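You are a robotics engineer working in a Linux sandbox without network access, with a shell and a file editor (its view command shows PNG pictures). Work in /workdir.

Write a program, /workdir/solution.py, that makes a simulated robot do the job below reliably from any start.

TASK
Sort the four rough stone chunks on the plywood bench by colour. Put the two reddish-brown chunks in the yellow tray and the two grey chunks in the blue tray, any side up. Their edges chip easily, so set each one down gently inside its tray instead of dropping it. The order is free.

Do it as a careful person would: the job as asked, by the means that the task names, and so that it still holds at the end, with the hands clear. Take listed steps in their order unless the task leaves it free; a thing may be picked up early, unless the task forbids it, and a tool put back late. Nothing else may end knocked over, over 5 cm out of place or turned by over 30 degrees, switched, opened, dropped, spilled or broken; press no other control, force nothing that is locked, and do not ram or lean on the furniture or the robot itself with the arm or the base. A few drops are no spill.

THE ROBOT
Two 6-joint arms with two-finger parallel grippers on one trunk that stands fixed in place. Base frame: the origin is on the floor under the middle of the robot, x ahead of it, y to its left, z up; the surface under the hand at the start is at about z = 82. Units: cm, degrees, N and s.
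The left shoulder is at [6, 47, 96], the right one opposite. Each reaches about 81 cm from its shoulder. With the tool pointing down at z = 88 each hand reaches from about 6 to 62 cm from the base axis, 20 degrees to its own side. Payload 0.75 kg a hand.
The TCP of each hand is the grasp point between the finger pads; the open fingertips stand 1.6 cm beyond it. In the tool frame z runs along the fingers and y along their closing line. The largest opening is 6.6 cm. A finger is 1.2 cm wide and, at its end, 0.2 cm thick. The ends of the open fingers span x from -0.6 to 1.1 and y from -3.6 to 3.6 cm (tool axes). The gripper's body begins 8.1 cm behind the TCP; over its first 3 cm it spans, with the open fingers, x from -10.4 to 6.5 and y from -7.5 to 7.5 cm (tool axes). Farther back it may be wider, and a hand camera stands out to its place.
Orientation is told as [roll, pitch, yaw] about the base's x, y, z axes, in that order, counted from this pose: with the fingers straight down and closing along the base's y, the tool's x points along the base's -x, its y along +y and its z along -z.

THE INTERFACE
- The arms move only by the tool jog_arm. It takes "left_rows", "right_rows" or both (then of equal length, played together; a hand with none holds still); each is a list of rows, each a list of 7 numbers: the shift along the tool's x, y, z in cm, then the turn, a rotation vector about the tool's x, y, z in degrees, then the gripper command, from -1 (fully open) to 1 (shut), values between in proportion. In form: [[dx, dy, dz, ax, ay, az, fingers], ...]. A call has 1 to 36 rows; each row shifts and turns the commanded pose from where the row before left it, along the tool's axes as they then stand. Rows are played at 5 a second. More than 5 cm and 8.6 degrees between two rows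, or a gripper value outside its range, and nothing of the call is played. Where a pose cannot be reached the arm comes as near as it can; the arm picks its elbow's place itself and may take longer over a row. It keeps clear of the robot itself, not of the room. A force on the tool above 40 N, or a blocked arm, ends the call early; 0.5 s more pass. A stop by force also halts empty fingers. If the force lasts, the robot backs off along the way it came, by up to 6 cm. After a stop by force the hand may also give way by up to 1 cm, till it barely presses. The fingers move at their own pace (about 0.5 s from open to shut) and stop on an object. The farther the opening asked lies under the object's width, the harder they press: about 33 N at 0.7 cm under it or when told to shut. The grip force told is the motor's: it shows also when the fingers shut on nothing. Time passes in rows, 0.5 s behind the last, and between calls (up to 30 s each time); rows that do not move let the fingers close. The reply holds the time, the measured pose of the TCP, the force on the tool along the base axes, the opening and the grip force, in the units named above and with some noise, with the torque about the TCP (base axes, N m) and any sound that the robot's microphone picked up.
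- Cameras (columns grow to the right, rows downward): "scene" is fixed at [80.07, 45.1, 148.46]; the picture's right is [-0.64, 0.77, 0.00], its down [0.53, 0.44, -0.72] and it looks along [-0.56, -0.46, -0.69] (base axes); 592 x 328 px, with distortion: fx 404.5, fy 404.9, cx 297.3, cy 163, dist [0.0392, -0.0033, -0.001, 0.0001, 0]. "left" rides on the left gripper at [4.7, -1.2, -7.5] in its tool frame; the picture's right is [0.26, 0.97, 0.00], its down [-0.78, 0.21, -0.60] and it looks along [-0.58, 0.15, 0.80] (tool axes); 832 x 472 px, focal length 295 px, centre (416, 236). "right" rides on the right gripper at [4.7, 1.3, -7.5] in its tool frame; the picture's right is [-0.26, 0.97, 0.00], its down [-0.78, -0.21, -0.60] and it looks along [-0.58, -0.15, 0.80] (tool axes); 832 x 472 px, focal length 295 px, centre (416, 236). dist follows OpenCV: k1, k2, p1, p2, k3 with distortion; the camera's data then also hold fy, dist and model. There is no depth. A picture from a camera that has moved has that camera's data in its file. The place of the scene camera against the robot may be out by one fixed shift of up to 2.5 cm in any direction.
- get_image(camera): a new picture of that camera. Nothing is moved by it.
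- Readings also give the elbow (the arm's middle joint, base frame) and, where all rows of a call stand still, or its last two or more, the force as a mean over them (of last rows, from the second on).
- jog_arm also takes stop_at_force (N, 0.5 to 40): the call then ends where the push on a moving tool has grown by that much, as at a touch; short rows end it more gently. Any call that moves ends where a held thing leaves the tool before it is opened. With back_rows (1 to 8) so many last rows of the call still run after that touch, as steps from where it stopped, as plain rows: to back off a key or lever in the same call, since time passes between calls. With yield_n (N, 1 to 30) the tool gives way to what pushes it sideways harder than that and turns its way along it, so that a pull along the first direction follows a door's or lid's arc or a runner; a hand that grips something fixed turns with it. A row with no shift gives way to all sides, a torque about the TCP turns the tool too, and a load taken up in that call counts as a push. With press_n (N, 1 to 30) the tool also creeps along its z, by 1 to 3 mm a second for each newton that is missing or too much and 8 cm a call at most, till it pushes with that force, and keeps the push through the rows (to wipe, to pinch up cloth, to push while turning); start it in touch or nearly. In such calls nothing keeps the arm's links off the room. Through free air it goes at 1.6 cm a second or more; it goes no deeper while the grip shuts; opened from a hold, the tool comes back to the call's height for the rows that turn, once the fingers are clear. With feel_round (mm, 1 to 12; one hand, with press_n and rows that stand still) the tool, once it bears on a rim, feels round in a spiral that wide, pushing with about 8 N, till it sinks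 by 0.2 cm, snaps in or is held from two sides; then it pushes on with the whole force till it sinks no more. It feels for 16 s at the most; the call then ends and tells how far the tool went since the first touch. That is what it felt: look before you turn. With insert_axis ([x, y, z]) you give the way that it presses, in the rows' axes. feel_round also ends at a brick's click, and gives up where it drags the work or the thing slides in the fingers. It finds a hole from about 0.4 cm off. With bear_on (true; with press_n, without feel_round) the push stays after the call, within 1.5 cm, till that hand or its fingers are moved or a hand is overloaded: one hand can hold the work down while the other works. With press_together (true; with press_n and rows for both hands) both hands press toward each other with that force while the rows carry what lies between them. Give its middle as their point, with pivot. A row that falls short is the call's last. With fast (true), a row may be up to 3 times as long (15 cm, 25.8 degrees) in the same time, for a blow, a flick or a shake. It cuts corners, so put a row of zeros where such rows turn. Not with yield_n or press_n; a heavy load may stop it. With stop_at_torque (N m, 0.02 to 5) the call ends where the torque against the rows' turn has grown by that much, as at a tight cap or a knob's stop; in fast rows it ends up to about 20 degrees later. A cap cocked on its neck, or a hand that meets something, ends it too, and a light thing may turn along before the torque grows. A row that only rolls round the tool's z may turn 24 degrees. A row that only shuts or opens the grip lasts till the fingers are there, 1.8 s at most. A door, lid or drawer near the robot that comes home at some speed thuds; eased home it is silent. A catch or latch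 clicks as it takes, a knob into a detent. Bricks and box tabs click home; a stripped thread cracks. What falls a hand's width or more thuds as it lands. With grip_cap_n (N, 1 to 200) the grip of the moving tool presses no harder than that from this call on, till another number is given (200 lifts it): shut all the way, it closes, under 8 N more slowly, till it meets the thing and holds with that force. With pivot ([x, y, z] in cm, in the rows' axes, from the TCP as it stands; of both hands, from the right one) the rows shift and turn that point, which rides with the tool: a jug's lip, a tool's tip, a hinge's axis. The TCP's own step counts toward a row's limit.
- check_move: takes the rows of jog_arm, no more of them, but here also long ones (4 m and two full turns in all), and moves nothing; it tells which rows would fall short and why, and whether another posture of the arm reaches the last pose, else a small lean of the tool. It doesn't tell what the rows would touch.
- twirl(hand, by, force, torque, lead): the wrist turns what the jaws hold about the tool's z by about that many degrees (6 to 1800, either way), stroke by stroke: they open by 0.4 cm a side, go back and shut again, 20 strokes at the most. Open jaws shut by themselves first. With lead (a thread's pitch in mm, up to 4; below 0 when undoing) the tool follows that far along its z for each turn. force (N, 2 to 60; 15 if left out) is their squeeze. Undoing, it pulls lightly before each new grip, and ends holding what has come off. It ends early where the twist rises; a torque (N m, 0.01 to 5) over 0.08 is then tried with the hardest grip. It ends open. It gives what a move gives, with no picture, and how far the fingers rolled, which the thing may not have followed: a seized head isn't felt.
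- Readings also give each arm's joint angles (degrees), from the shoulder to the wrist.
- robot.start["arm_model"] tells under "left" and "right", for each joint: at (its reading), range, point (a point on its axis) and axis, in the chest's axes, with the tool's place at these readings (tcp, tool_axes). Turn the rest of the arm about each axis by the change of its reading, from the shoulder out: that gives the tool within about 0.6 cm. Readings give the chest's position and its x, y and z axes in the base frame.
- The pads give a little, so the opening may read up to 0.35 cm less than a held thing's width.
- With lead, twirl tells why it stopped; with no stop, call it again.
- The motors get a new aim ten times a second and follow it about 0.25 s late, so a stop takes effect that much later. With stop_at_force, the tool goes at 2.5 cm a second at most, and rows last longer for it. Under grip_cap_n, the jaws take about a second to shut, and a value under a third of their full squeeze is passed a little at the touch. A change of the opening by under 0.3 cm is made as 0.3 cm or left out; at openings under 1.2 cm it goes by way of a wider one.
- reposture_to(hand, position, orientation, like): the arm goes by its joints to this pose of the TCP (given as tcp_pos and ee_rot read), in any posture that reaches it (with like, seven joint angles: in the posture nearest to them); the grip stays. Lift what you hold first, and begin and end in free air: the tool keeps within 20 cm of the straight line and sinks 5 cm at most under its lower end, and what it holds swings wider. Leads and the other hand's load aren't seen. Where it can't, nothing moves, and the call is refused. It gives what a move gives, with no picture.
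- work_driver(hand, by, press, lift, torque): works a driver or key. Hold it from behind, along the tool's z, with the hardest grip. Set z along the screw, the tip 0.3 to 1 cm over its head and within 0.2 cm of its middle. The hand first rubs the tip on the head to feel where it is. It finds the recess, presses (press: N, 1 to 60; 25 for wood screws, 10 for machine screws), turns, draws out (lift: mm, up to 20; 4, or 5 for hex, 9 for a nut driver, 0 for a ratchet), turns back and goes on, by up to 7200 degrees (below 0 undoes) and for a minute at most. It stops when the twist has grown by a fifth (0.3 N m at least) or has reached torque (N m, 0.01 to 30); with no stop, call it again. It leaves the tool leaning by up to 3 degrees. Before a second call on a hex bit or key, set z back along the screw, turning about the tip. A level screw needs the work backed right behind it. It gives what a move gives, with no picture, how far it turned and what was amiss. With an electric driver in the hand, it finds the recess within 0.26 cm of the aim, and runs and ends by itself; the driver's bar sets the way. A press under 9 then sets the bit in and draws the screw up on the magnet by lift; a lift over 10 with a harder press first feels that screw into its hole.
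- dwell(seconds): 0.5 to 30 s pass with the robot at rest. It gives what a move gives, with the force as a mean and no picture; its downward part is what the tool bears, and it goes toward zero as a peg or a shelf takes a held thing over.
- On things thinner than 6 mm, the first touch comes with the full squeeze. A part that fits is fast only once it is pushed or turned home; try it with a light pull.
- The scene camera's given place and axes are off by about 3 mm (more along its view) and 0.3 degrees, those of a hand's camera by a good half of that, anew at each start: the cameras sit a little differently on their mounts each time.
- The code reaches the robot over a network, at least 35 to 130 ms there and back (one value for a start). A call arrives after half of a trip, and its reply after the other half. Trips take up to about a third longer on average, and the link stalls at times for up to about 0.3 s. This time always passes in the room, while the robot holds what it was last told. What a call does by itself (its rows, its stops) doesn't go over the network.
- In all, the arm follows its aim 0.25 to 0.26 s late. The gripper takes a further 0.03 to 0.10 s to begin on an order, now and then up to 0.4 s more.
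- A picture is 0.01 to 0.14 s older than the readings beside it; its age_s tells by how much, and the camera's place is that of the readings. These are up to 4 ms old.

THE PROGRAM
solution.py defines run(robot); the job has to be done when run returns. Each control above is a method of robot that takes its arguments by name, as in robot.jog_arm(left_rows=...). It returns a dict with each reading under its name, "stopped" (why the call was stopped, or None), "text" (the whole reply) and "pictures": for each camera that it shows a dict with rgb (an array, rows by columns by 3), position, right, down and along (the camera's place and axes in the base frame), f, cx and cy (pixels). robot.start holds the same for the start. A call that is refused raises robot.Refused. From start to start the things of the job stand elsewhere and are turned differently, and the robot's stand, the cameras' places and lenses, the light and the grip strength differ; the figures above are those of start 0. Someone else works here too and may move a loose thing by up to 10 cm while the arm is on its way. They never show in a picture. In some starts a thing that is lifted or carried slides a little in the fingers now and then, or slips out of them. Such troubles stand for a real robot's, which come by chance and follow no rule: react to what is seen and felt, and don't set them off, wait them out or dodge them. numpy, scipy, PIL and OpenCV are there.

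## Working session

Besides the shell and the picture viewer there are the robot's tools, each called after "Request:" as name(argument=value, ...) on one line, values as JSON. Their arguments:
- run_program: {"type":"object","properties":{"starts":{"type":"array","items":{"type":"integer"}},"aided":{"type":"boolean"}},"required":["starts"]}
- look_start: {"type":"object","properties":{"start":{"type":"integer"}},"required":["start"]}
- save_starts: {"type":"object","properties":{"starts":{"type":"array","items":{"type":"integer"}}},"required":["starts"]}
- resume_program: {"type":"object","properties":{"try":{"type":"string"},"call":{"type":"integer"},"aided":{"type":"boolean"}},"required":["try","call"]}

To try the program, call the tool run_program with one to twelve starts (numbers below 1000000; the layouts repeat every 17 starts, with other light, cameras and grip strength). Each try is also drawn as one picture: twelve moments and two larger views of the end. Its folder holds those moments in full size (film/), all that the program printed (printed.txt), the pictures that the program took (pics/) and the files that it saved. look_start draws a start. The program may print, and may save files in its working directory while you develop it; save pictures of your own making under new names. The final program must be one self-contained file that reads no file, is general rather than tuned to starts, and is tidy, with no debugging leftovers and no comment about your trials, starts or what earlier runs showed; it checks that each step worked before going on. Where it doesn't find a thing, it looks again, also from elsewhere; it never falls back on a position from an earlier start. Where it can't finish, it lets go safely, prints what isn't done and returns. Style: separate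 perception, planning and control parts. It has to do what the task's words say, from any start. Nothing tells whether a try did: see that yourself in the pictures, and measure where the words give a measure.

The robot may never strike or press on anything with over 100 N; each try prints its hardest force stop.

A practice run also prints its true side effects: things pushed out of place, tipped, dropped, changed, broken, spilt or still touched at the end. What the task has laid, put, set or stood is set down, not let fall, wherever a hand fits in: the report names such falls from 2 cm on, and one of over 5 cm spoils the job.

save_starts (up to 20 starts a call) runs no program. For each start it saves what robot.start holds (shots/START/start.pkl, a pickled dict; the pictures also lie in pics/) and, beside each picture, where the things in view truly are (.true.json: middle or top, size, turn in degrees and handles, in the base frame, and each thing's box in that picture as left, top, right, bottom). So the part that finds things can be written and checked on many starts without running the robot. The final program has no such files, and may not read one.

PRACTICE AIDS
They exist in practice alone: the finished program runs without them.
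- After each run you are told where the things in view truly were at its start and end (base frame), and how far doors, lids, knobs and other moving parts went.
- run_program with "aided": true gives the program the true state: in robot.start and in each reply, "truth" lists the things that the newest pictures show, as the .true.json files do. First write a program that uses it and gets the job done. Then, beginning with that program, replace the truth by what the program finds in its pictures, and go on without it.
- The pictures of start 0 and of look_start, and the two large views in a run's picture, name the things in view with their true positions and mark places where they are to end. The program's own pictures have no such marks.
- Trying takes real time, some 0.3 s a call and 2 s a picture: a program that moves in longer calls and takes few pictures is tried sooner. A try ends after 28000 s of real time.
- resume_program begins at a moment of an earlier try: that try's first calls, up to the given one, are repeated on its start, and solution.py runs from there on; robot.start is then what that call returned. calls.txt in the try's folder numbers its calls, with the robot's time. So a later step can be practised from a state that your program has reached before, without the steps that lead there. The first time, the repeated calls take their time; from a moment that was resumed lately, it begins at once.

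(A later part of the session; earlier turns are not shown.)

```bash
cd /workdir && cat src/p3_plan.py; ls runs/041_start30610 runs/041_start30610/pics runs/041_start30610/film; cat mont.py; cat inj_resume.py
```

```text
# ========================================================================= planning

FINGERS_DOWN = np.diag([-1.0, 1.0, -1.0])
MAX_TRAY_PITCH = 24.0        # a hand that leans more does not fit into a tray
MAX_PITCH = 45.0
MAX_SWING = 150.0            # how far the wrist may turn from the arm's own heading
RELEASE_OPENING = 1.1
WALL_OPENING = 3.6           # of fingers that come down astride a tray's wall
WALL_MARGIN = 0.3            # a fingertip any nearer to a wall may be on its other side
REACH_MARGIN = 2.9           # nearer to full stretch, the joints' friction reads as an overload


@dataclass(frozen=True)
class Pose:
    position: np.ndarray     # of the TCP
    yaw: float               # the heading in which the hand's camera looks
    tilt: np.ndarray         # rotation vector about the base's x and y, from fingers down

    @classmethod
    def of(cls, position, yaw, pitch=0.0, roll=0.0):
        """Pitch leans the fingers forward along the heading; roll raises one above the other."""
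        return cls(np.array(position, float), yaw, flat_turn(yaw) @ [roll, -pitch])

    @property
    def axes(self):
        return lean(self.tilt) @ turn("z", self.yaw) @ FINGERS_DOWN

    def shifted(self, shift):
        return replace(self, position=self.position + shift)

    def raised_to(self, z):
        return replace(self, position=at_height(self.position[:2], z))

    def towards(self, other, share):
        return Pose(*(a + share * (b - a) for a, b in zip(vars(self).values(), vars(other).values())))

    def fingertips(self, gap):
        return self.position + np.vstack([finger_corners(gap, side)[0] for side in (1, -1)]) @ self.axes.T

    def hand_points(self, gap):
        """Points on the fingers and under the body of a hand in this pose."""
        heights = np.arange(FINGER[0, 0], FINGER[-1, 0], -0.8)
        points = [along_polygon(BODY * [k, k, 1], 1.5) for k in (1.0, 0.7)]
        for side in (1, -1):
            corners = finger_corners(gap, side).reshape(len(FINGER), -1)
            cuts = np.array([np.interp(-heights, -FINGER[:, 0], column) for column in corners.T]).T
            points += [along_polygon(cut.reshape(4, 3), 1.5) for cut in cuts]
        return self.position + np.vstack(points) @ self.axes.T


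class Reach:
    """What one arm can reach: its wrist has to stay in a sphere round its shoulder."""

    def __init__(self, model, chest):
        shoulder, elbow, wrist = (chest + model["point"][joint] for joint in (1, 3, 5))
        self.shoulder = shoulder
        self.radius = distance(shoulder, elbow) + distance(elbow, wrist) - REACH_MARGIN
        self.hand_length = distance(wrist, chest + model["tcp"])

    def heading(self, point):
        return np.degrees(np.arctan2(*(point[:2] - self.shoulder[:2])[::-1]))

    def covers(self, pose):
        return distance(pose.position - self.hand_length * pose.axes[:, 2], self.shoulder) <= self.radius

    def leaned(self, pose, degrees):
        """The pose with the fingers leaning that much more away from the shoulder."""
        return replace(pose, tilt=pose.tilt + degrees * direction(self.heading(pose.position) - 90))

    def lean_needed(self, pose):
        return next((degrees for degrees in range(60) if self.covers(self.leaned(pose, degrees))), 60)

    def fitted(self, pose):
        return self.leaned(pose, self.lean_needed(pose))

    def pitch_needed(self, point):
        """For a grasp on the bench at this x, y."""
        return self.lean_needed(Pose.of(at_height(point, CHUNK_Z), 0.0))


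def viewpoint(reach, eye, pose, height, slope):
    """The pose, backed off to this height so that its position is seen between the fingers.

    The line of sight starts at eye (tool frame) and runs forward by slope for each cm down.
    """
    target = pose.position
    for _ in range(30):
        offset, sight = pose.axes @ (eye * [1, 0, 1]), pose.axes @ [-slope, 0, 1]
        pose = replace(pose, position=target - offset - sight * (target[2] - offset[2] - height) / sight[2])
        if reach.covers(pose):
            break
        pose = reach.leaned(pose, 2)
    return pose


def clearance(points, origin, trays, chunks):
    """For each point, the distance to the nearest tray wall or chunk; below zero beyond it, seen from origin."""
    flat, z = points[..., :2], points[..., 2]
    room = np.full(z.shape, 9.0)
    for tray in trays:
        depth = tray.depth_inside(flat)
        to_wall = depth - TRAY_WALL if tray.depth_inside(origin) > 0 else -depth
        over = z - RIM_Z + 0.6
        room = np.minimum(room, np.where(over > 0, np.hypot(np.maximum(to_wall, 0), over), to_wall) - 0.1)
    for chunk in chunks:
        over = np.maximum(z - BENCH_Z - CHUNK_HEIGHT, 0)
        room = np.minimum(room, np.maximum(distance_outside(chunk.outline, flat), over - 0.5))
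    return room


def crowding(room, weights=1.0):
    """A cost that grows as points get nearer than a safe margin to something."""
    closeness = weights * np.clip(1 - room / 1.3, 0, 2.5)
    return 3 * closeness.max() + 30 * closeness.mean()


def seen_crowding(points, view, clutter):
    """As crowding, for whatever the picture shows; low things are likelier than tall ones."""
    camera = view.camera()
    pixels = camera.project(points)
    room = np.where(sample(view.unsure, pixels), 1.2, sample(clutter, pixels) * camera.pixel_size(points))
    return crowding(room, np.interp(points[:, 2] - BENCH_Z, [2.0, 4.5, 7.0, 12.0], [1.0, 0.5, 0.2, 0.0]))


@dataclass
class Grasp:
    yaw: float
    pitch: float
    roll: float
    width: float             # of the chunk between the pads
    opening: float
    shape: np.ndarray        # the chunk's outline with x along the hand's heading
    clear: bool = False      # the open hand touches no tray and no other chunk

    def pose(self, centre, yaw=None, floor=BENCH_Z):
        """The hand's pose round the chunk, its fingertips on the floor."""
        pose = Pose.of(at_height(centre, floor + CHUNK_HEIGHT / 2), self.yaw if yaw is None else yaw,
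                       self.pitch, self.roll)
        axes = pose.axes
        pose = pose.shifted(-axes @ PAD)
        return pose.shifted(axes[:, 2] * (floor - pose.fingertips(self.opening)[:, 2].min()) / axes[2, 2])


def jaw_fit(shape):
    """For jaws that close along y: the outline's width there, and how slanted it meets them."""
    edge = along_polygon(shape, 0.1)
    back, front = (edge[np.abs(edge[:, 0] - x) < 0.3, 1] for x in (-0.7, 0.7))
    width = max(back.max(), front.max()) - min(back.min(), front.min())
    return width, (abs(back.max() - front.max()) + abs(back.min() - front.min())) / 1.4


def plan_grasp(reach, chunk, max_pitch, view, failed_yaws, trays, others):
    """The grasp with the best mix of narrow, square, upright, clear and untried; None if out of reach."""
    clutter = None if any(tray.holds(chunk) for tray in trays) else view.clutter_distance(but=chunk)
    leans = sorted(itertools.product(np.arange(0, max_pitch + 1, 3), (0, -4, 4, -8, 8)),
                   key=lambda option: option[0] + 3 * abs(option[1]))
    options = []
    for swing in range(-120, 121, 6):
        yaw = reach.heading(chunk.centre) + swing
        centre = at_height(chunk.centre, CHUNK_Z + 0.5)
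        pitch, roll = next((option for option in leans if reach.covers(Pose.of(centre, yaw, *option))), (None, None))
        if pitch is None:
            continue
        shape = chunk.shape @ flat_turn(yaw)
        width, slant = jaw_fit(shape)
        for spare in (2.3, 1.6, 1.1):
            grasp = Grasp(yaw, pitch, roll, width, min(width + spare, MAX_GAP), shape)
            pose = grasp.pose(chunk.centre)
            points = pose.hand_points(grasp.opening)
            room = clearance(points, chunk.centre, trays, others)
            grasp.clear = room.min() > 0
            cost = width + 1.5 * slant + (pitch + 3 * abs(roll)) / 12 + abs(swing) / 250
            cost += 1.2 * (2.3 - (grasp.opening - width)) + crowding(room)
            cost += 10 * max(WALL_MARGIN - clearance(pose.fingertips(grasp.opening), chunk.centre, trays, []).min(), 0)
            cost += 1.5 * sum(abs(nearest_half_turn(yaw - failed, 0)) < 20 for failed in failed_yaws)
            cost += 0 if clutter is None else seen_crowding(points, view, clutter)
            options.append((cost, grasp))
    return min(options, key=lambda option: option[0])[1] if options else None


def plan_set_down(reach, tray, grasp, gap, others, last):
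    """The place and heading in the tray with the most room; None if there is too little.

    Unless it is the last chunk for this tray, the tray's near end is left free.
    """
    along = np.arange(-4.4 if last or others else 3.2, 4.5, 0.2)
    spots = tray.centre + grid(along, np.arange(-2, 2.1, 0.25)) @ flat_turn(tray.yaw).T
    best = (-0.2, None)
    for swing in range(-90, 91, 10):
        if abs(tray.yaw + swing - reach.heading(tray.centre)) > MAX_SWING:
            continue
        pose = grasp.pose(np.zeros(2), tray.yaw + swing, BENCH_Z + TRAY_WALL)
        hand = pose.hand_points(gap + RELEASE_OPENING / 2)
        load = at_height(along_polygon(grasp.shape, 0.6) @ flat_turn(pose.yaw).T, CHUNK_Z)
        points = np.vstack([load, hand[hand[:, 2] < RIM_Z + 1]]) + at_height(spots, 0)[:, None]
        room = clearance(points, tray.centre, [tray], others)
        merit = -np.log(np.exp(-6 * room).sum(axis=1)) / 6 + 0.4         # a soft minimum of the room
        spot = spots[np.argmax(merit)]
        merit = merit.max() - abs(swing) / 300 - reach.lean_needed(pose.shifted(at_height(spot, 0))) / 25
        if merit > best[0]:
            best = (merit, (spot, pose.yaw))
    return best[1]


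def plan_stopover(carrier, owner, chunk, grasp, trays, others, bench, view=None):
    """A free place on the bench that one arm can bring the chunk to and the other take it from."""
    clutter = view and view.clutter_distance(but=chunk)
    ring = direction(np.arange(0, 360, 20)).T
    patch = np.vstack([at_height(radius * ring, CHUNK_Z) for radius in (1, 2.5, 4, 5.5)])
    options = []
    for spot in bench_grid(1.5):
        if distance_outside(bench, spot) > 0 or distance(spot, chunk.centre) > 35:
            continue
        pitch = owner.pitch_needed(spot)
        if pitch > MAX_TRAY_PITCH - 8 or any(tray.depth_inside(spot) > -3 for tray in trays):
            continue
        yaw = grasp.yaw + carrier.heading(spot) - carrier.heading(chunk.centre)
        pose = grasp.pose(spot, yaw)
        points = np.vstack([patch + at_height(spot, 0), pose.hand_points(grasp.opening)])
        cost = pitch / 14 + carrier.lean_needed(pose) / 5 + distance(spot, chunk.centre) / 40
        cost += max(distance_outside(bench, spot) + 3, 0) / 4
        cost += crowding(clearance(points, spot, trays, others))
        cost += seen_crowding(points, view, clutter) if view else 0
        options.append((cost, (spot, yaw)))
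    return min(options, key=lambda option: option[0])[1] if options else None


def plan_slide(reach, tray, home, other_trays, chunks):
    """Two poses of a hand astride one wall of the tray: where it stands, and where it is to stand."""
    home = replace(home, yaw=nearest_half_turn(home.yaw, tray.yaw))
    end, side = (TRAY_SIZE[:2] - TRAY_WALL) / 2
    holds = [(point, 0) for point in grid((0, -3, 3), (-side, side))]
    holds += itertools.product(grid((-end, end), (0,)), (-90, 90))
    options = []
    for point, swing in holds:
        poses = [Pose.of(at_height(place.centre + flat_turn(place.yaw) @ point, RIM_Z), place.yaw + swing)
                 for place in (tray, home)]
        cost = crowding(clearance(poses[0].hand_points(WALL_OPENING), tray.centre, other_trays, chunks))
        cost += sum(reach.lean_needed(pose) / 4 + abs(pose.yaw - reach.heading(tray.centre)) / 90 for pose in poses)
        options.append((cost, poses))
    return min(options, key=lambda option: option[0])[1]


runs/041_start30610:
calls.txt
film
film.png
pics
printed.txt
solution.py

runs/041_start30610/film:
00_0s.png
01_12s.png
02_31s.png
03_55s.png
04_72s.png
05_88s.png
06_106s.png
07_126s.png
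08_150s.png
09_188s.png
10_223s.png
11_252s.png

runs/041_start30610/pics:
000_left.json
000_left.png
000_right.json
000_right.png
000_scene.json
000_scene.png
004_scene.json
004_scene.png
006_right.json
006_right.png
010_left.json
010_left.png
014_right.json
014_right.png
016_right.json
016_right.png
018_right.json
018_right.png
024_left.json
024_left.png
026_left.json
026_left.png
029_left.json
029_left.png
042_left.json
042_left.png
049_left.json
049_left.png
051_left.json
051_left.png
053_left.json
053_left.png
072_left.json
072_left.png
077_left.json
077_left.png
079_left.json
079_left.png
082_left.json
082_left.png
084_left.json
084_left.png
096_left.json
096_left.png
102_left.json
102_left.png
104_left.json
104_left.png
106_left.json
106_left.png
124_left.json
124_left.png
129_left.json
129_left.png
132_left.json
132_left.png
134_left.json
134_left.png
136_left.json
136_left.png
139_left.json
139_left.png
141_left.json
141_left.png
152_left.json
152_left.png
179_right.json
179_right.png
181_right.json
181_right.png
183_right.json
183_right.png
194_right.json
194_right.png
199_right.json
199_right.png
201_right.json
201_right.png
203_right.json
203_right.png
221_right.json
221_right.png
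225_right.json
225_right.png
227_right.json
227_right.png
229_right.json
229_right.png
232_right.json
232_right.png
234_right.json
234_right.png
244_right.json
244_right.png
250_right.json
250_right.png
253_right.json
253_right.png
255_right.json
255_right.png
259_left.json
259_left.png
import sys,glob,cv2,numpy as np,os
def mont(files,out,cols=3,w=620):
    ims=[]
    for f in files:
        im=cv2.imread(f) if isinstance(f,str) else f
        im=cv2.resize(im,(w,int(w*472/832)),interpolation=cv2.INTER_AREA)
        if isinstance(f,str): cv2.putText(im,os.path.basename(f),(4,16),0,.5,(255,255,255),1)
        ims.append(im)
    while len(ims)%cols: ims.append(ims[0]*0)
    cv2.imwrite(out,np.vstack([np.hstack(ims[i:i+cols]) for i in range(0,len(ims),cols)]))
if __name__=='__main__': mont(sys.argv[2:],sys.argv[1])

# resume of 20412 after the slip: give the fresh World what the run knew
_init0 = Sorter.__init__
def _init1(self, robot):
    st = _pk.load(open('/workdir/shots/12/start.pkl', 'rb')) if False else None
    pics = {}
    for c in ('left', 'right', 'scene'):
        pics[c] = robot.get_image(camera=c)['pictures'][c]
    robot.start = dict(robot.start, pictures=pics)
    _real_print(list(robot.start))
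    _init0(self, robot)
    w = self.world
    w.homes = {'red': Tray('yellow', np.array([49.2, 16.6]), -11.), 'grey': Tray('blue', np.array([42.6, -20.4]), 9.)}
    sq = direction(np.arange(0, 360, 30)).T * 2.2
    w.settled['grey'] = [Chunk('grey', np.array([46.0, -19.5]), sq, np.zeros(2), True, True, .1)]
    w.settled['red'] = [Chunk('red', np.array([52.0, 15.4]), sq, np.zeros(2), True, True, .1)]
    w.trays = dict(w.homes); w.lost = set()
    w.loose = [Chunk('grey', np.array([56.6, -2.7]), sq, np.zeros(2), True, False, .1), Chunk('red', np.array([43.2, 16.3]), sq, np.zeros(2), True, False, .1)]
    w.on_bench = [np.array(p) for p in ([38.4, -9.1], [44.7, 3.2], [56.6, 6.1])]
Sorter.__init__ = _init1
```

View /workdir/runs/041_start30610/film.png

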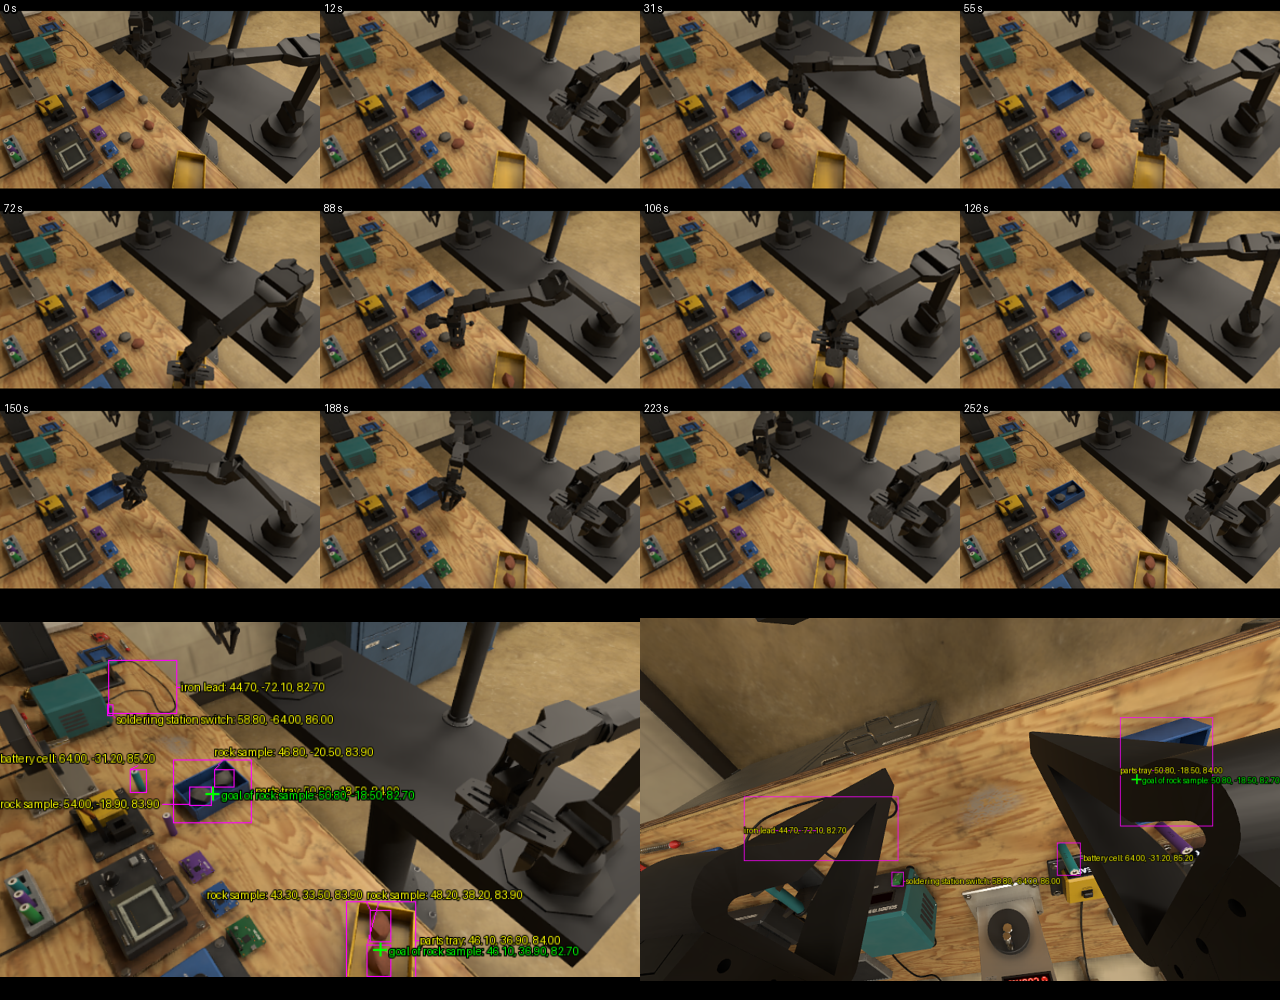

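```bash
cd /workdir/runs/041_start30610/pics && python3 /workdir/mont.py /workdir/m1.png 096_left.png 102_left.png 104_left.png 106_left.png 124_left.png 129_left.png 132_left.png 134_left.png 136_left.png 139_left.png 141_left.png 152_left.png && python3 /workdir/mont.py /workdir/m2.png 179_right.png 194_right.png 199_right.png 203_right.png 221_right.png 225_right.png 227_right.png 229_right.png 234_right.png 244_right.png 250_right.png 253_right.png 255_right.png 259_left.png
```

```text
(no output)
```

View /workdir/m2.png

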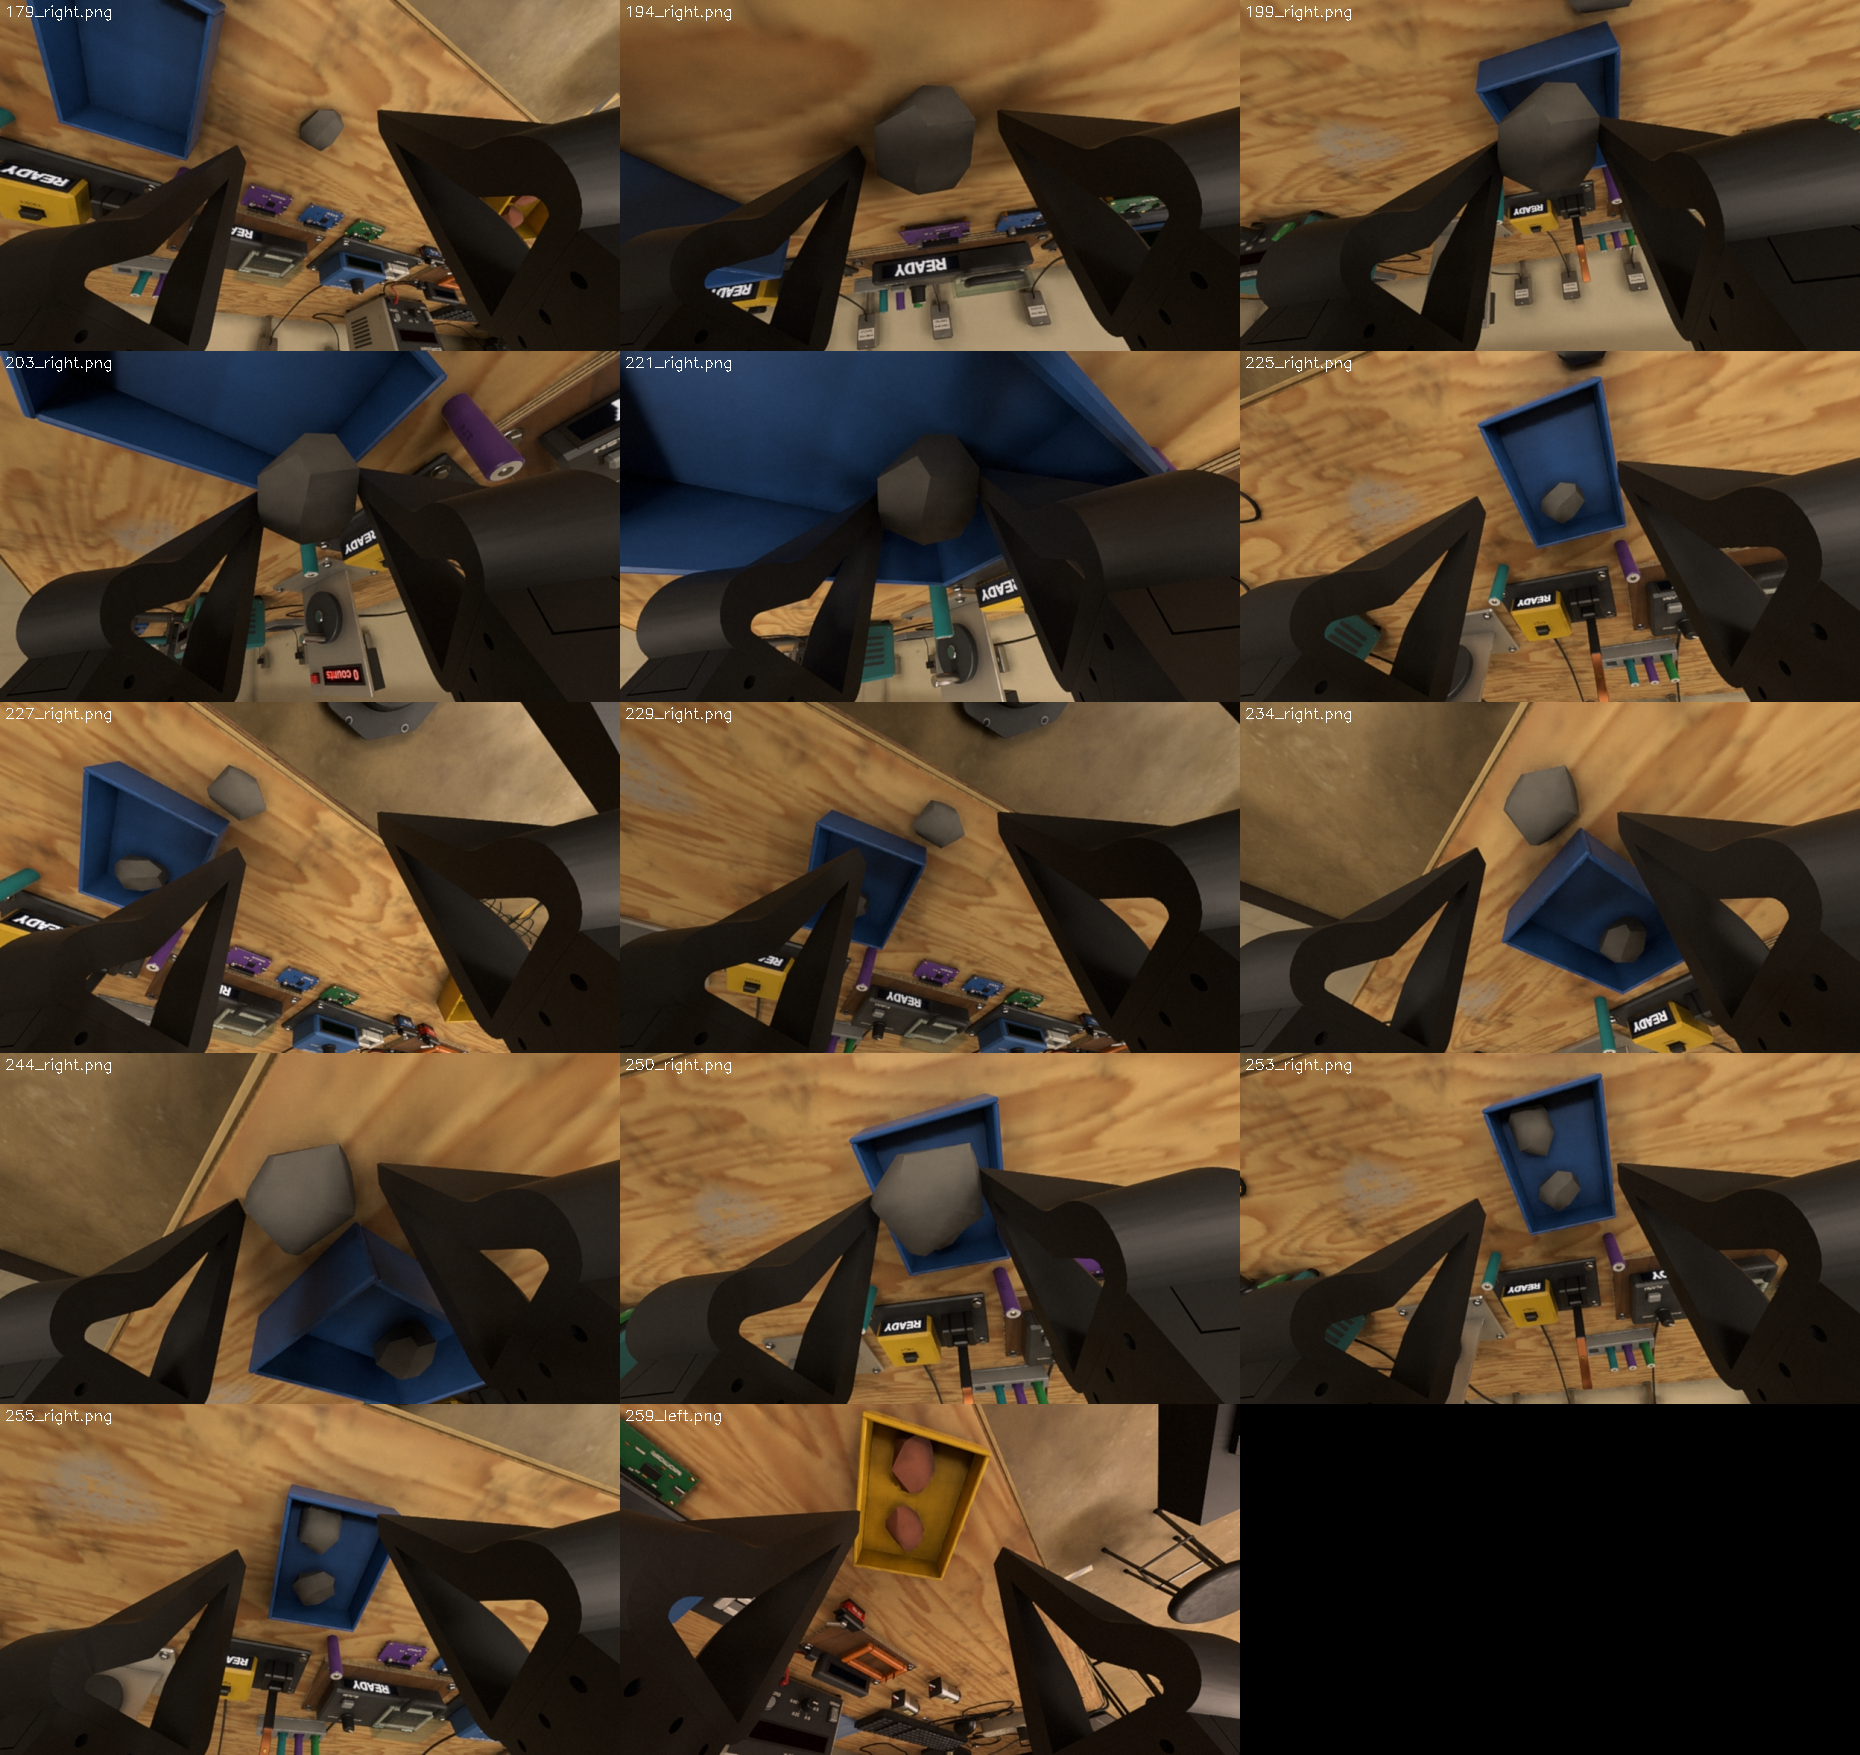

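```bash
cd /workdir && cat src/p0_head.py && cat shim.py && cat mk.sh && cat inj_drop.py && sed -n 1,200p src/p2_tray.py
```

```text
"""Sort the stone chunks by colour: reddish-brown to the yellow tray, grey to the blue tray.

Perception  finds chunks, trays and clutter in the scene and hand pictures.
Planning    chooses the arm, the grasp and the place where a chunk is set down.
Control     moves the arms, feels for touch and checks every step.

Lengths are in cm, angles in degrees, places in the base frame unless told otherwise.
"""
import itertools
from contextlib import suppress
from dataclasses import dataclass, replace
from functools import partial

import cv2
import numpy as np
from scipy.optimize import least_squares
from scipy.spatial.transform import Rotation

TRAY_FOR = {"red": "yellow", "grey": "blue"}
CHUNKS_PER_TRAY = 2

BENCH_Z = 82.0
WORK_AREA = ((24.0, 66.0), (-58.0, 58.0))      # x and y ranges that are searched
CHUNK_HEIGHT = 3.1
CHUNK_Z = BENCH_Z + CHUNK_HEIGHT / 2
TRAY_SIZE = np.array([15.0, 11.0, 4.0])
TRAY_WALL = 0.4                                # also the thickness of its floor
RIM_Z = BENCH_Z + TRAY_SIZE[2]

MAX_GAP = 6.6
PAD = np.array([0.2, 0.0, 0.0])                # middle of the pads, tool frame
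# Cuts through a finger from its tip up: tool z, x from, x to, and inner and outer
# face measured outward from half the gap.
FINGER = np.array([[1.6, -0.25, 0.85, 0.0, 0.2],
                   [-0.4, -1.0, 1.4, 0.15, 1.25],
                   [-2.7, -1.9, 2.0, 0.35, 2.4],
                   [-3.9, -2.3, 2.6, 0.45, 2.6],
                   [-5.2, -2.4, 2.6, 0.55, 2.7],
                   [-8.1, -1.9, 1.9, 0.8, 2.7]])
# The underside of the gripper's body, tool frame.
BODY = np.array([[x, y, -8.1] for x, y in ((6.5, 4), (3, 7.5), (-4, 7.5), (-10.4, 4),
                                           (-10.4, -4), (-4, -7.5), (3, -7.5), (6.5, -4))])


# ========================================================================= geometry

def turn(axes, degrees):
    return Rotation.from_euler(axes, degrees, degrees=True).as_matrix()


def flat_turn(degrees):
    cos, sin = direction(degrees)
    return np.array([[cos, -sin], [sin, cos]])


def lean(angles):
    """The rotation by a rotation vector in degrees; its z may be left out."""
    return Rotation.from_rotvec(np.append(angles, 0.0)[:3], degrees=True).as_matrix()


def direction(degrees):
    return np.array([np.cos(np.radians(degrees)), np.sin(np.radians(degrees))])


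def distance(a, b):
    return np.linalg.norm(a - b, axis=-1)


def at_height(points, z):
    return np.concatenate([points, np.full(np.shape(points)[:-1] + (1,), z)], axis=-1)


def nearest_half_turn(angle, wanted):
    """The angle, give or take half turns, that is nearest to the wanted one."""
    return wanted + (angle - wanted + 90) % 180 - 90


def in_work_area(point):
    return all(low < value < high for value, (low, high) in zip(point, WORK_AREA))


def grid(xs, ys):
    return np.array(list(itertools.product(xs, ys)), float)


def bench_grid(spacing):
    return grid(*(np.arange(low, high, spacing) for low, high in WORK_AREA))


def convex_hull(points):
    return points[cv2.convexHull(points.astype(np.float32), returnPoints=False)[:, 0]]


def polygon_area(polygon):
    return cv2.contourArea(polygon.astype(np.float32))


def polygon_centre(polygon):
    moments = cv2.moments(polygon.astype(np.float32))
    return np.array([moments["m10"], moments["m01"]]) / moments["m00"]


def along_polygon(corners, spacing):
    """Points no farther than spacing apart round a closed polygon."""
    return np.vstack([np.linspace(a, b, int(distance(a, b) / spacing) + 1, endpoint=False)
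                      for a, b in zip(corners, np.roll(corners, -1, axis=0))])


def distance_outside(polygon, points):
    """Signed distance of points from a convex polygon; below zero inside."""
    edges = np.roll(polygon, -1, axis=0) - polygon
    normals = edges[:, ::-1] * [1, -1] / np.linalg.norm(edges, axis=1, keepdims=True).clip(1e-9)
    normals *= np.sign(np.sum((polygon - polygon.mean(axis=0)) * normals, axis=1, keepdims=True))
    return np.max(points @ normals.T - np.sum(polygon * normals, axis=1), axis=-1)


def finger_corners(gap, side):
    """Corners of one finger's cuts in the tool frame, [cut, corner, xyz]; side is +1 or -1."""
    return np.array([[[x, side * (gap / 2 + y), z] for x, y in
                      ((x0, inner), (x1, inner), (x1, outer), (x0, outer))]
                     for z, x0, x1, inner, outer in FINGER])




# ---------------------------------------------------------------- development shim
import pickle as _pk, time as _tm, traceback as _tb
np.set_printoptions(precision=2, suppress=True, linewidth=200)
_LOG, _TXT, _AIM = [], [], [0]
_jog0 = Arm._jog
def _jog1(self, poses, **k):
    _AIM[0] = poses[-1].position
    return _jog0(self, poses, **k)
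Arm._jog = _jog1
_real_run, _real_print = run, print
def print(*a):
    _TXT.append('!! ' + ' '.join(map(str, a))); _real_print(*a)
def _t(*a): _TXT.append(' '.join(map(str, a)))
class _Spy:
    def __init__(s, r): s.r = r; s.start = r.start; s.Refused = r.Refused; s.n = 0; s.truth = r.start.get('truth')
    def __getattr__(s, name):
        def f(**k):
            r = getattr(s.r, name)(**k); s.n += 1
            _LOG.append((s.n, name, k, {a: ({c: {x: y for x, y in p.items() if x != 'rgb'} for c, p in b.items()} if a == 'pictures' else b) for a, b in r.items()}))
            if name == 'jog_arm':
                h = 'left' if 'left_rows' in k else 'right'
                _t(f"  {s.n} t{r['time_s']} {h[0]} n{len(k[h+'_rows'])}", r[h+'_tcp_pos'], r[h+'_ee_rot'], 'lag', np.array(r[h+'_tcp_pos']) - _AIM[0], 'F', r[h+'_ft_force'], 'gap', r[h+'_finger_gap'], r[h+'_gripper_force'], (r['stopped'] or '')[:150], *[f'{a}={b}' for a, b in r.items() if 'sound' in a])
            else: _t(f'  {s.n} pic', k.get('camera'))
            return r
        return f
def _short(x):
    if isinstance(x, Chunk): return f'<{x.colour} {x.centre} w{int(x.whole)} t{int(x.in_tray)} s{x.score:.2f} a{polygon_area(x.shape):.0f}>'
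    if isinstance(x, Tray): return f'<{x.colour} {x.centre} {x.yaw % 180:.0f}>'
    if isinstance(x, TrayFit): return f'{_short(x.tray)} skew {x.skew} doubt {x.doubt:.2f}'
    if isinstance(x, Grasp): return f'<grasp yaw {x.yaw:.0f} p {x.pitch} r {x.roll} w {x.width:.2f} o {x.opening:.2f} clear {x.clear}>'
    if isinstance(x, Pose): return f'<{x.position} {x.yaw:.0f} {x.tilt}>'
    if isinstance(x, (list, tuple)): return '[' + ', '.join(map(_short, x)) + ']'
    if isinstance(x, float): return f'{x:.2f}'
    if isinstance(x, (View, Camera, Arm, Sorter, Reach)): return '.'
    return str(x)
def _wrap(owner, name, args=False):
    f = owner[name] if isinstance(owner, dict) else getattr(owner, name)
    def g(*a, **k):
        if args: _t('>>', name, _short(a[1:]))
        t = _tm.process_time(); r = f(*a, **k); t = _tm.process_time() - t
        if not args or r is not None: _t('    ', name, '->', _short(r), f'({t:.1f}s)' if t > .5 else '')
        return r
    if isinstance(owner, dict): owner[name] = g
    else: setattr(owner, name, g)
for _n in ('fit_tray', 'triangulate', 'plan_grasp', 'plan_set_down', 'plan_stopover', 'plan_slide'): _wrap(globals(), _n)
_wrap(View, 'chunks')
for _n in ('survey', 'scan', 'inspect_tray', 'move_chunk', 'put_in_tray', 'put_on_bench', 'slide_back'): _wrap(Sorter, _n, True)
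_wrap(Arm, 'feel_down', True)
def run(robot):
    try: _real_run(_Spy(robot))
    except Exception: print(_tb.format_exc())
    finally:
        open('trace.txt', 'w').write('\n'.join(_TXT) + '\n')
        _pk.dump(({k: v for k, v in robot.start.items()}, _LOG), open('log.pkl', 'wb'))
#!/bin/bash
cd /workdir; cat src/p*.py > solution.py; [ "$1" = final ] || cat shim.py >> solution.py; python -c "import solution" && wc -l solution.py

# fault injection: drop chunks over a tray
_put0 = Sorter.put_in_tray
_ST = {'n': 0}
def _put1(self, arm, chunk, grasp, gh):
    rng = _ST.setdefault('rng', np.random.default_rng(int(abs(self.robot.start['left_tcp_pos'][0] * 1000 + self.robot.start['right_tcp_pos'][1] * 77))))
    _ST['n'] += 1
    if _ST['n'] in (1, 4):
        own = self.world.trays[chunk.colour]
        other = [t for t in self.world.trays.values() if t is not own][0]
        tray = other if _ST['n'] == 1 and arm.reach.pitch_needed(other.centre) < 25 else own
        p = tray.centre + flat_turn(tray.yaw) @ (rng.uniform(-1, 1, 2) * [6.5, 4.5])
        print('INJECT drop', chunk.colour, 'over', tray.colour, p)
        arm.travel(replace(arm.aim, position=at_height(p, TRAVEL_Z)))
        arm.set_gap(6.6); arm.set_gap(0)
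        raise Trouble('the chunk slipped out of the fingers (injected)')
    return _put0(self, arm, chunk, grasp, gh)
Sorter.put_in_tray = _put1
@dataclass
class TrayFit:
    tray: Tray
    skew: np.ndarray         # how the hand truly is turned from its readings
    camera: Camera           # of the last view, corrected for that
    doubt: float             # how loosely the pictures fix the tray's place


def tray_border(view, colour, near):
    """Pixels on the silhouette of the tray-coloured patch that stands on wood, and its middle."""
    patches = []
    for contour in outer_contours(view.trays[colour]):
        outline = convex_hull(view.read_camera.on_plane(contour, RIM_Z - 1))
        if polygon_area(outline) > 3:
            middle = polygon_centre(outline)
            if in_work_area(middle) and (near is None or distance(middle, near) < 19):
                around = pushed_out(along_polygon(convex_hull(contour), 2), 5 * view.grain)
                on_wood = np.sum(sample(view.woody, around)) / max(np.sum(~sample(view.unsure, around)), 1)
                patches.append((min(polygon_area(outline), 150) * min(on_wood, 0.7), middle, contour))
    if not patches:
        return None
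    weight, middle, main = max(patches, key=lambda patch: patch[0])
    parts = [contour for _, other, contour in patches if distance(other, middle) < 14]
    if colour != "yellow":                       # shaded yellow passes for wood
        parts = [contour for contour in parts if contour is main or not view.wood_between(main, contour)]
    border = np.vstack(parts)
    border = border[distance_outside(convex_hull(border).astype(float), border) > -2.0 * view.grain]
    border = border[~sample(view.unsure, border) & (sample(view.light, pushed_out(border, 3 * view.grain)) > -2.0)]
    return (border[::len(border) // 200 + 1], middle) if weight > 12 and len(border) > 30 else None


def box_misfit(tray, camera, border):
    """How far, in pixels, the border lies outside the silhouette of the tray."""
    nadir, above = camera.position[:2], camera.position[2] - RIM_Z
    foot = nadir + (tray.corners() - nadir) * above / (above + TRAY_SIZE[2])
    points = camera.on_plane(border, RIM_Z)
    outside = distance_outside(convex_hull(np.vstack([tray.corners(), foot])), points)
    return outside / camera.pixel_size(at_height(points, RIM_Z))


def fit_tray(views, colour, expected=None):
    """Fit the tray's box to its silhouettes, together with the real skew and height of the hand.

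    None if the tray is not seen, or if the views do not all show a box of its size in one place.
    """
    seen = [tray_border(view, colour, expected and expected.centre) for view in views]
    if not all(seen):
        return None
    skew_doubt = 3.5 if views[0].hidden.any() else 0.4

    # The unknowns v: the tray's x, y and yaw, the hand's skew (3) and error in height, and for
    # each view but the last a small sideways shift.
    def cameras(v):
        shifts = np.r_[v[7:], 0, 0].reshape(-1, 2)
        return [view.camera(v[3:6], np.r_[shift, v[6]]) for view, shift in zip(views, shifts)]

    def misfits(v):
        return [box_misfit(Tray(colour, v[:2], v[2]), camera, border) for camera, (border, _) in zip(cameras(v), seen)]

    def residuals(v, guess):
        robust = [np.sign(off) * np.sqrt(np.log1p((off / 1.5) ** 2) * 60 / len(off)) for off in misfits(v)]
        turned = nearest_half_turn(v[2] - guess[2], 0)
        return np.r_[np.concatenate(robust), (v[:2] - guess[:2]) / 6, turned / 30,
                     v[3:6] / skew_doubt, v[6] / 0.6, v[7:] / 0.12]

    places = [(seen[0][1], yaw) for yaw in range(0, 180, 30)]
    places += [(seen[0][1], expected.yaw), (expected.centre, expected.yaw)] if expected else []
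    starts = [np.r_[centre, yaw, np.zeros(2 + 2 * len(views))] for centre, yaw in places]
    scale = np.r_[1, 1, 6, 3, 3, 3, np.ones(2 * len(views) - 1)]
    best = min((least_squares(residuals, start, args=(starts[-1] if expected else start,),
                              x_scale=scale, max_nfev=40, ftol=1e-4) for start in starts), key=lambda fit: fit.cost)
    if min(np.mean(np.abs(off) < 3) for off in misfits(best.x)) < 0.55:
        return None
    tray = Tray(colour, best.x[:2], nearest_half_turn(best.x[2], expected.yaw if expected else 0))
    spread = np.linalg.inv(best.jac.T @ best.jac)[:2, :2]
    return TrayFit(tray, best.x[3:6], cameras(best.x)[-1], np.sqrt(np.linalg.eigvalsh(spread)[-1]))
```

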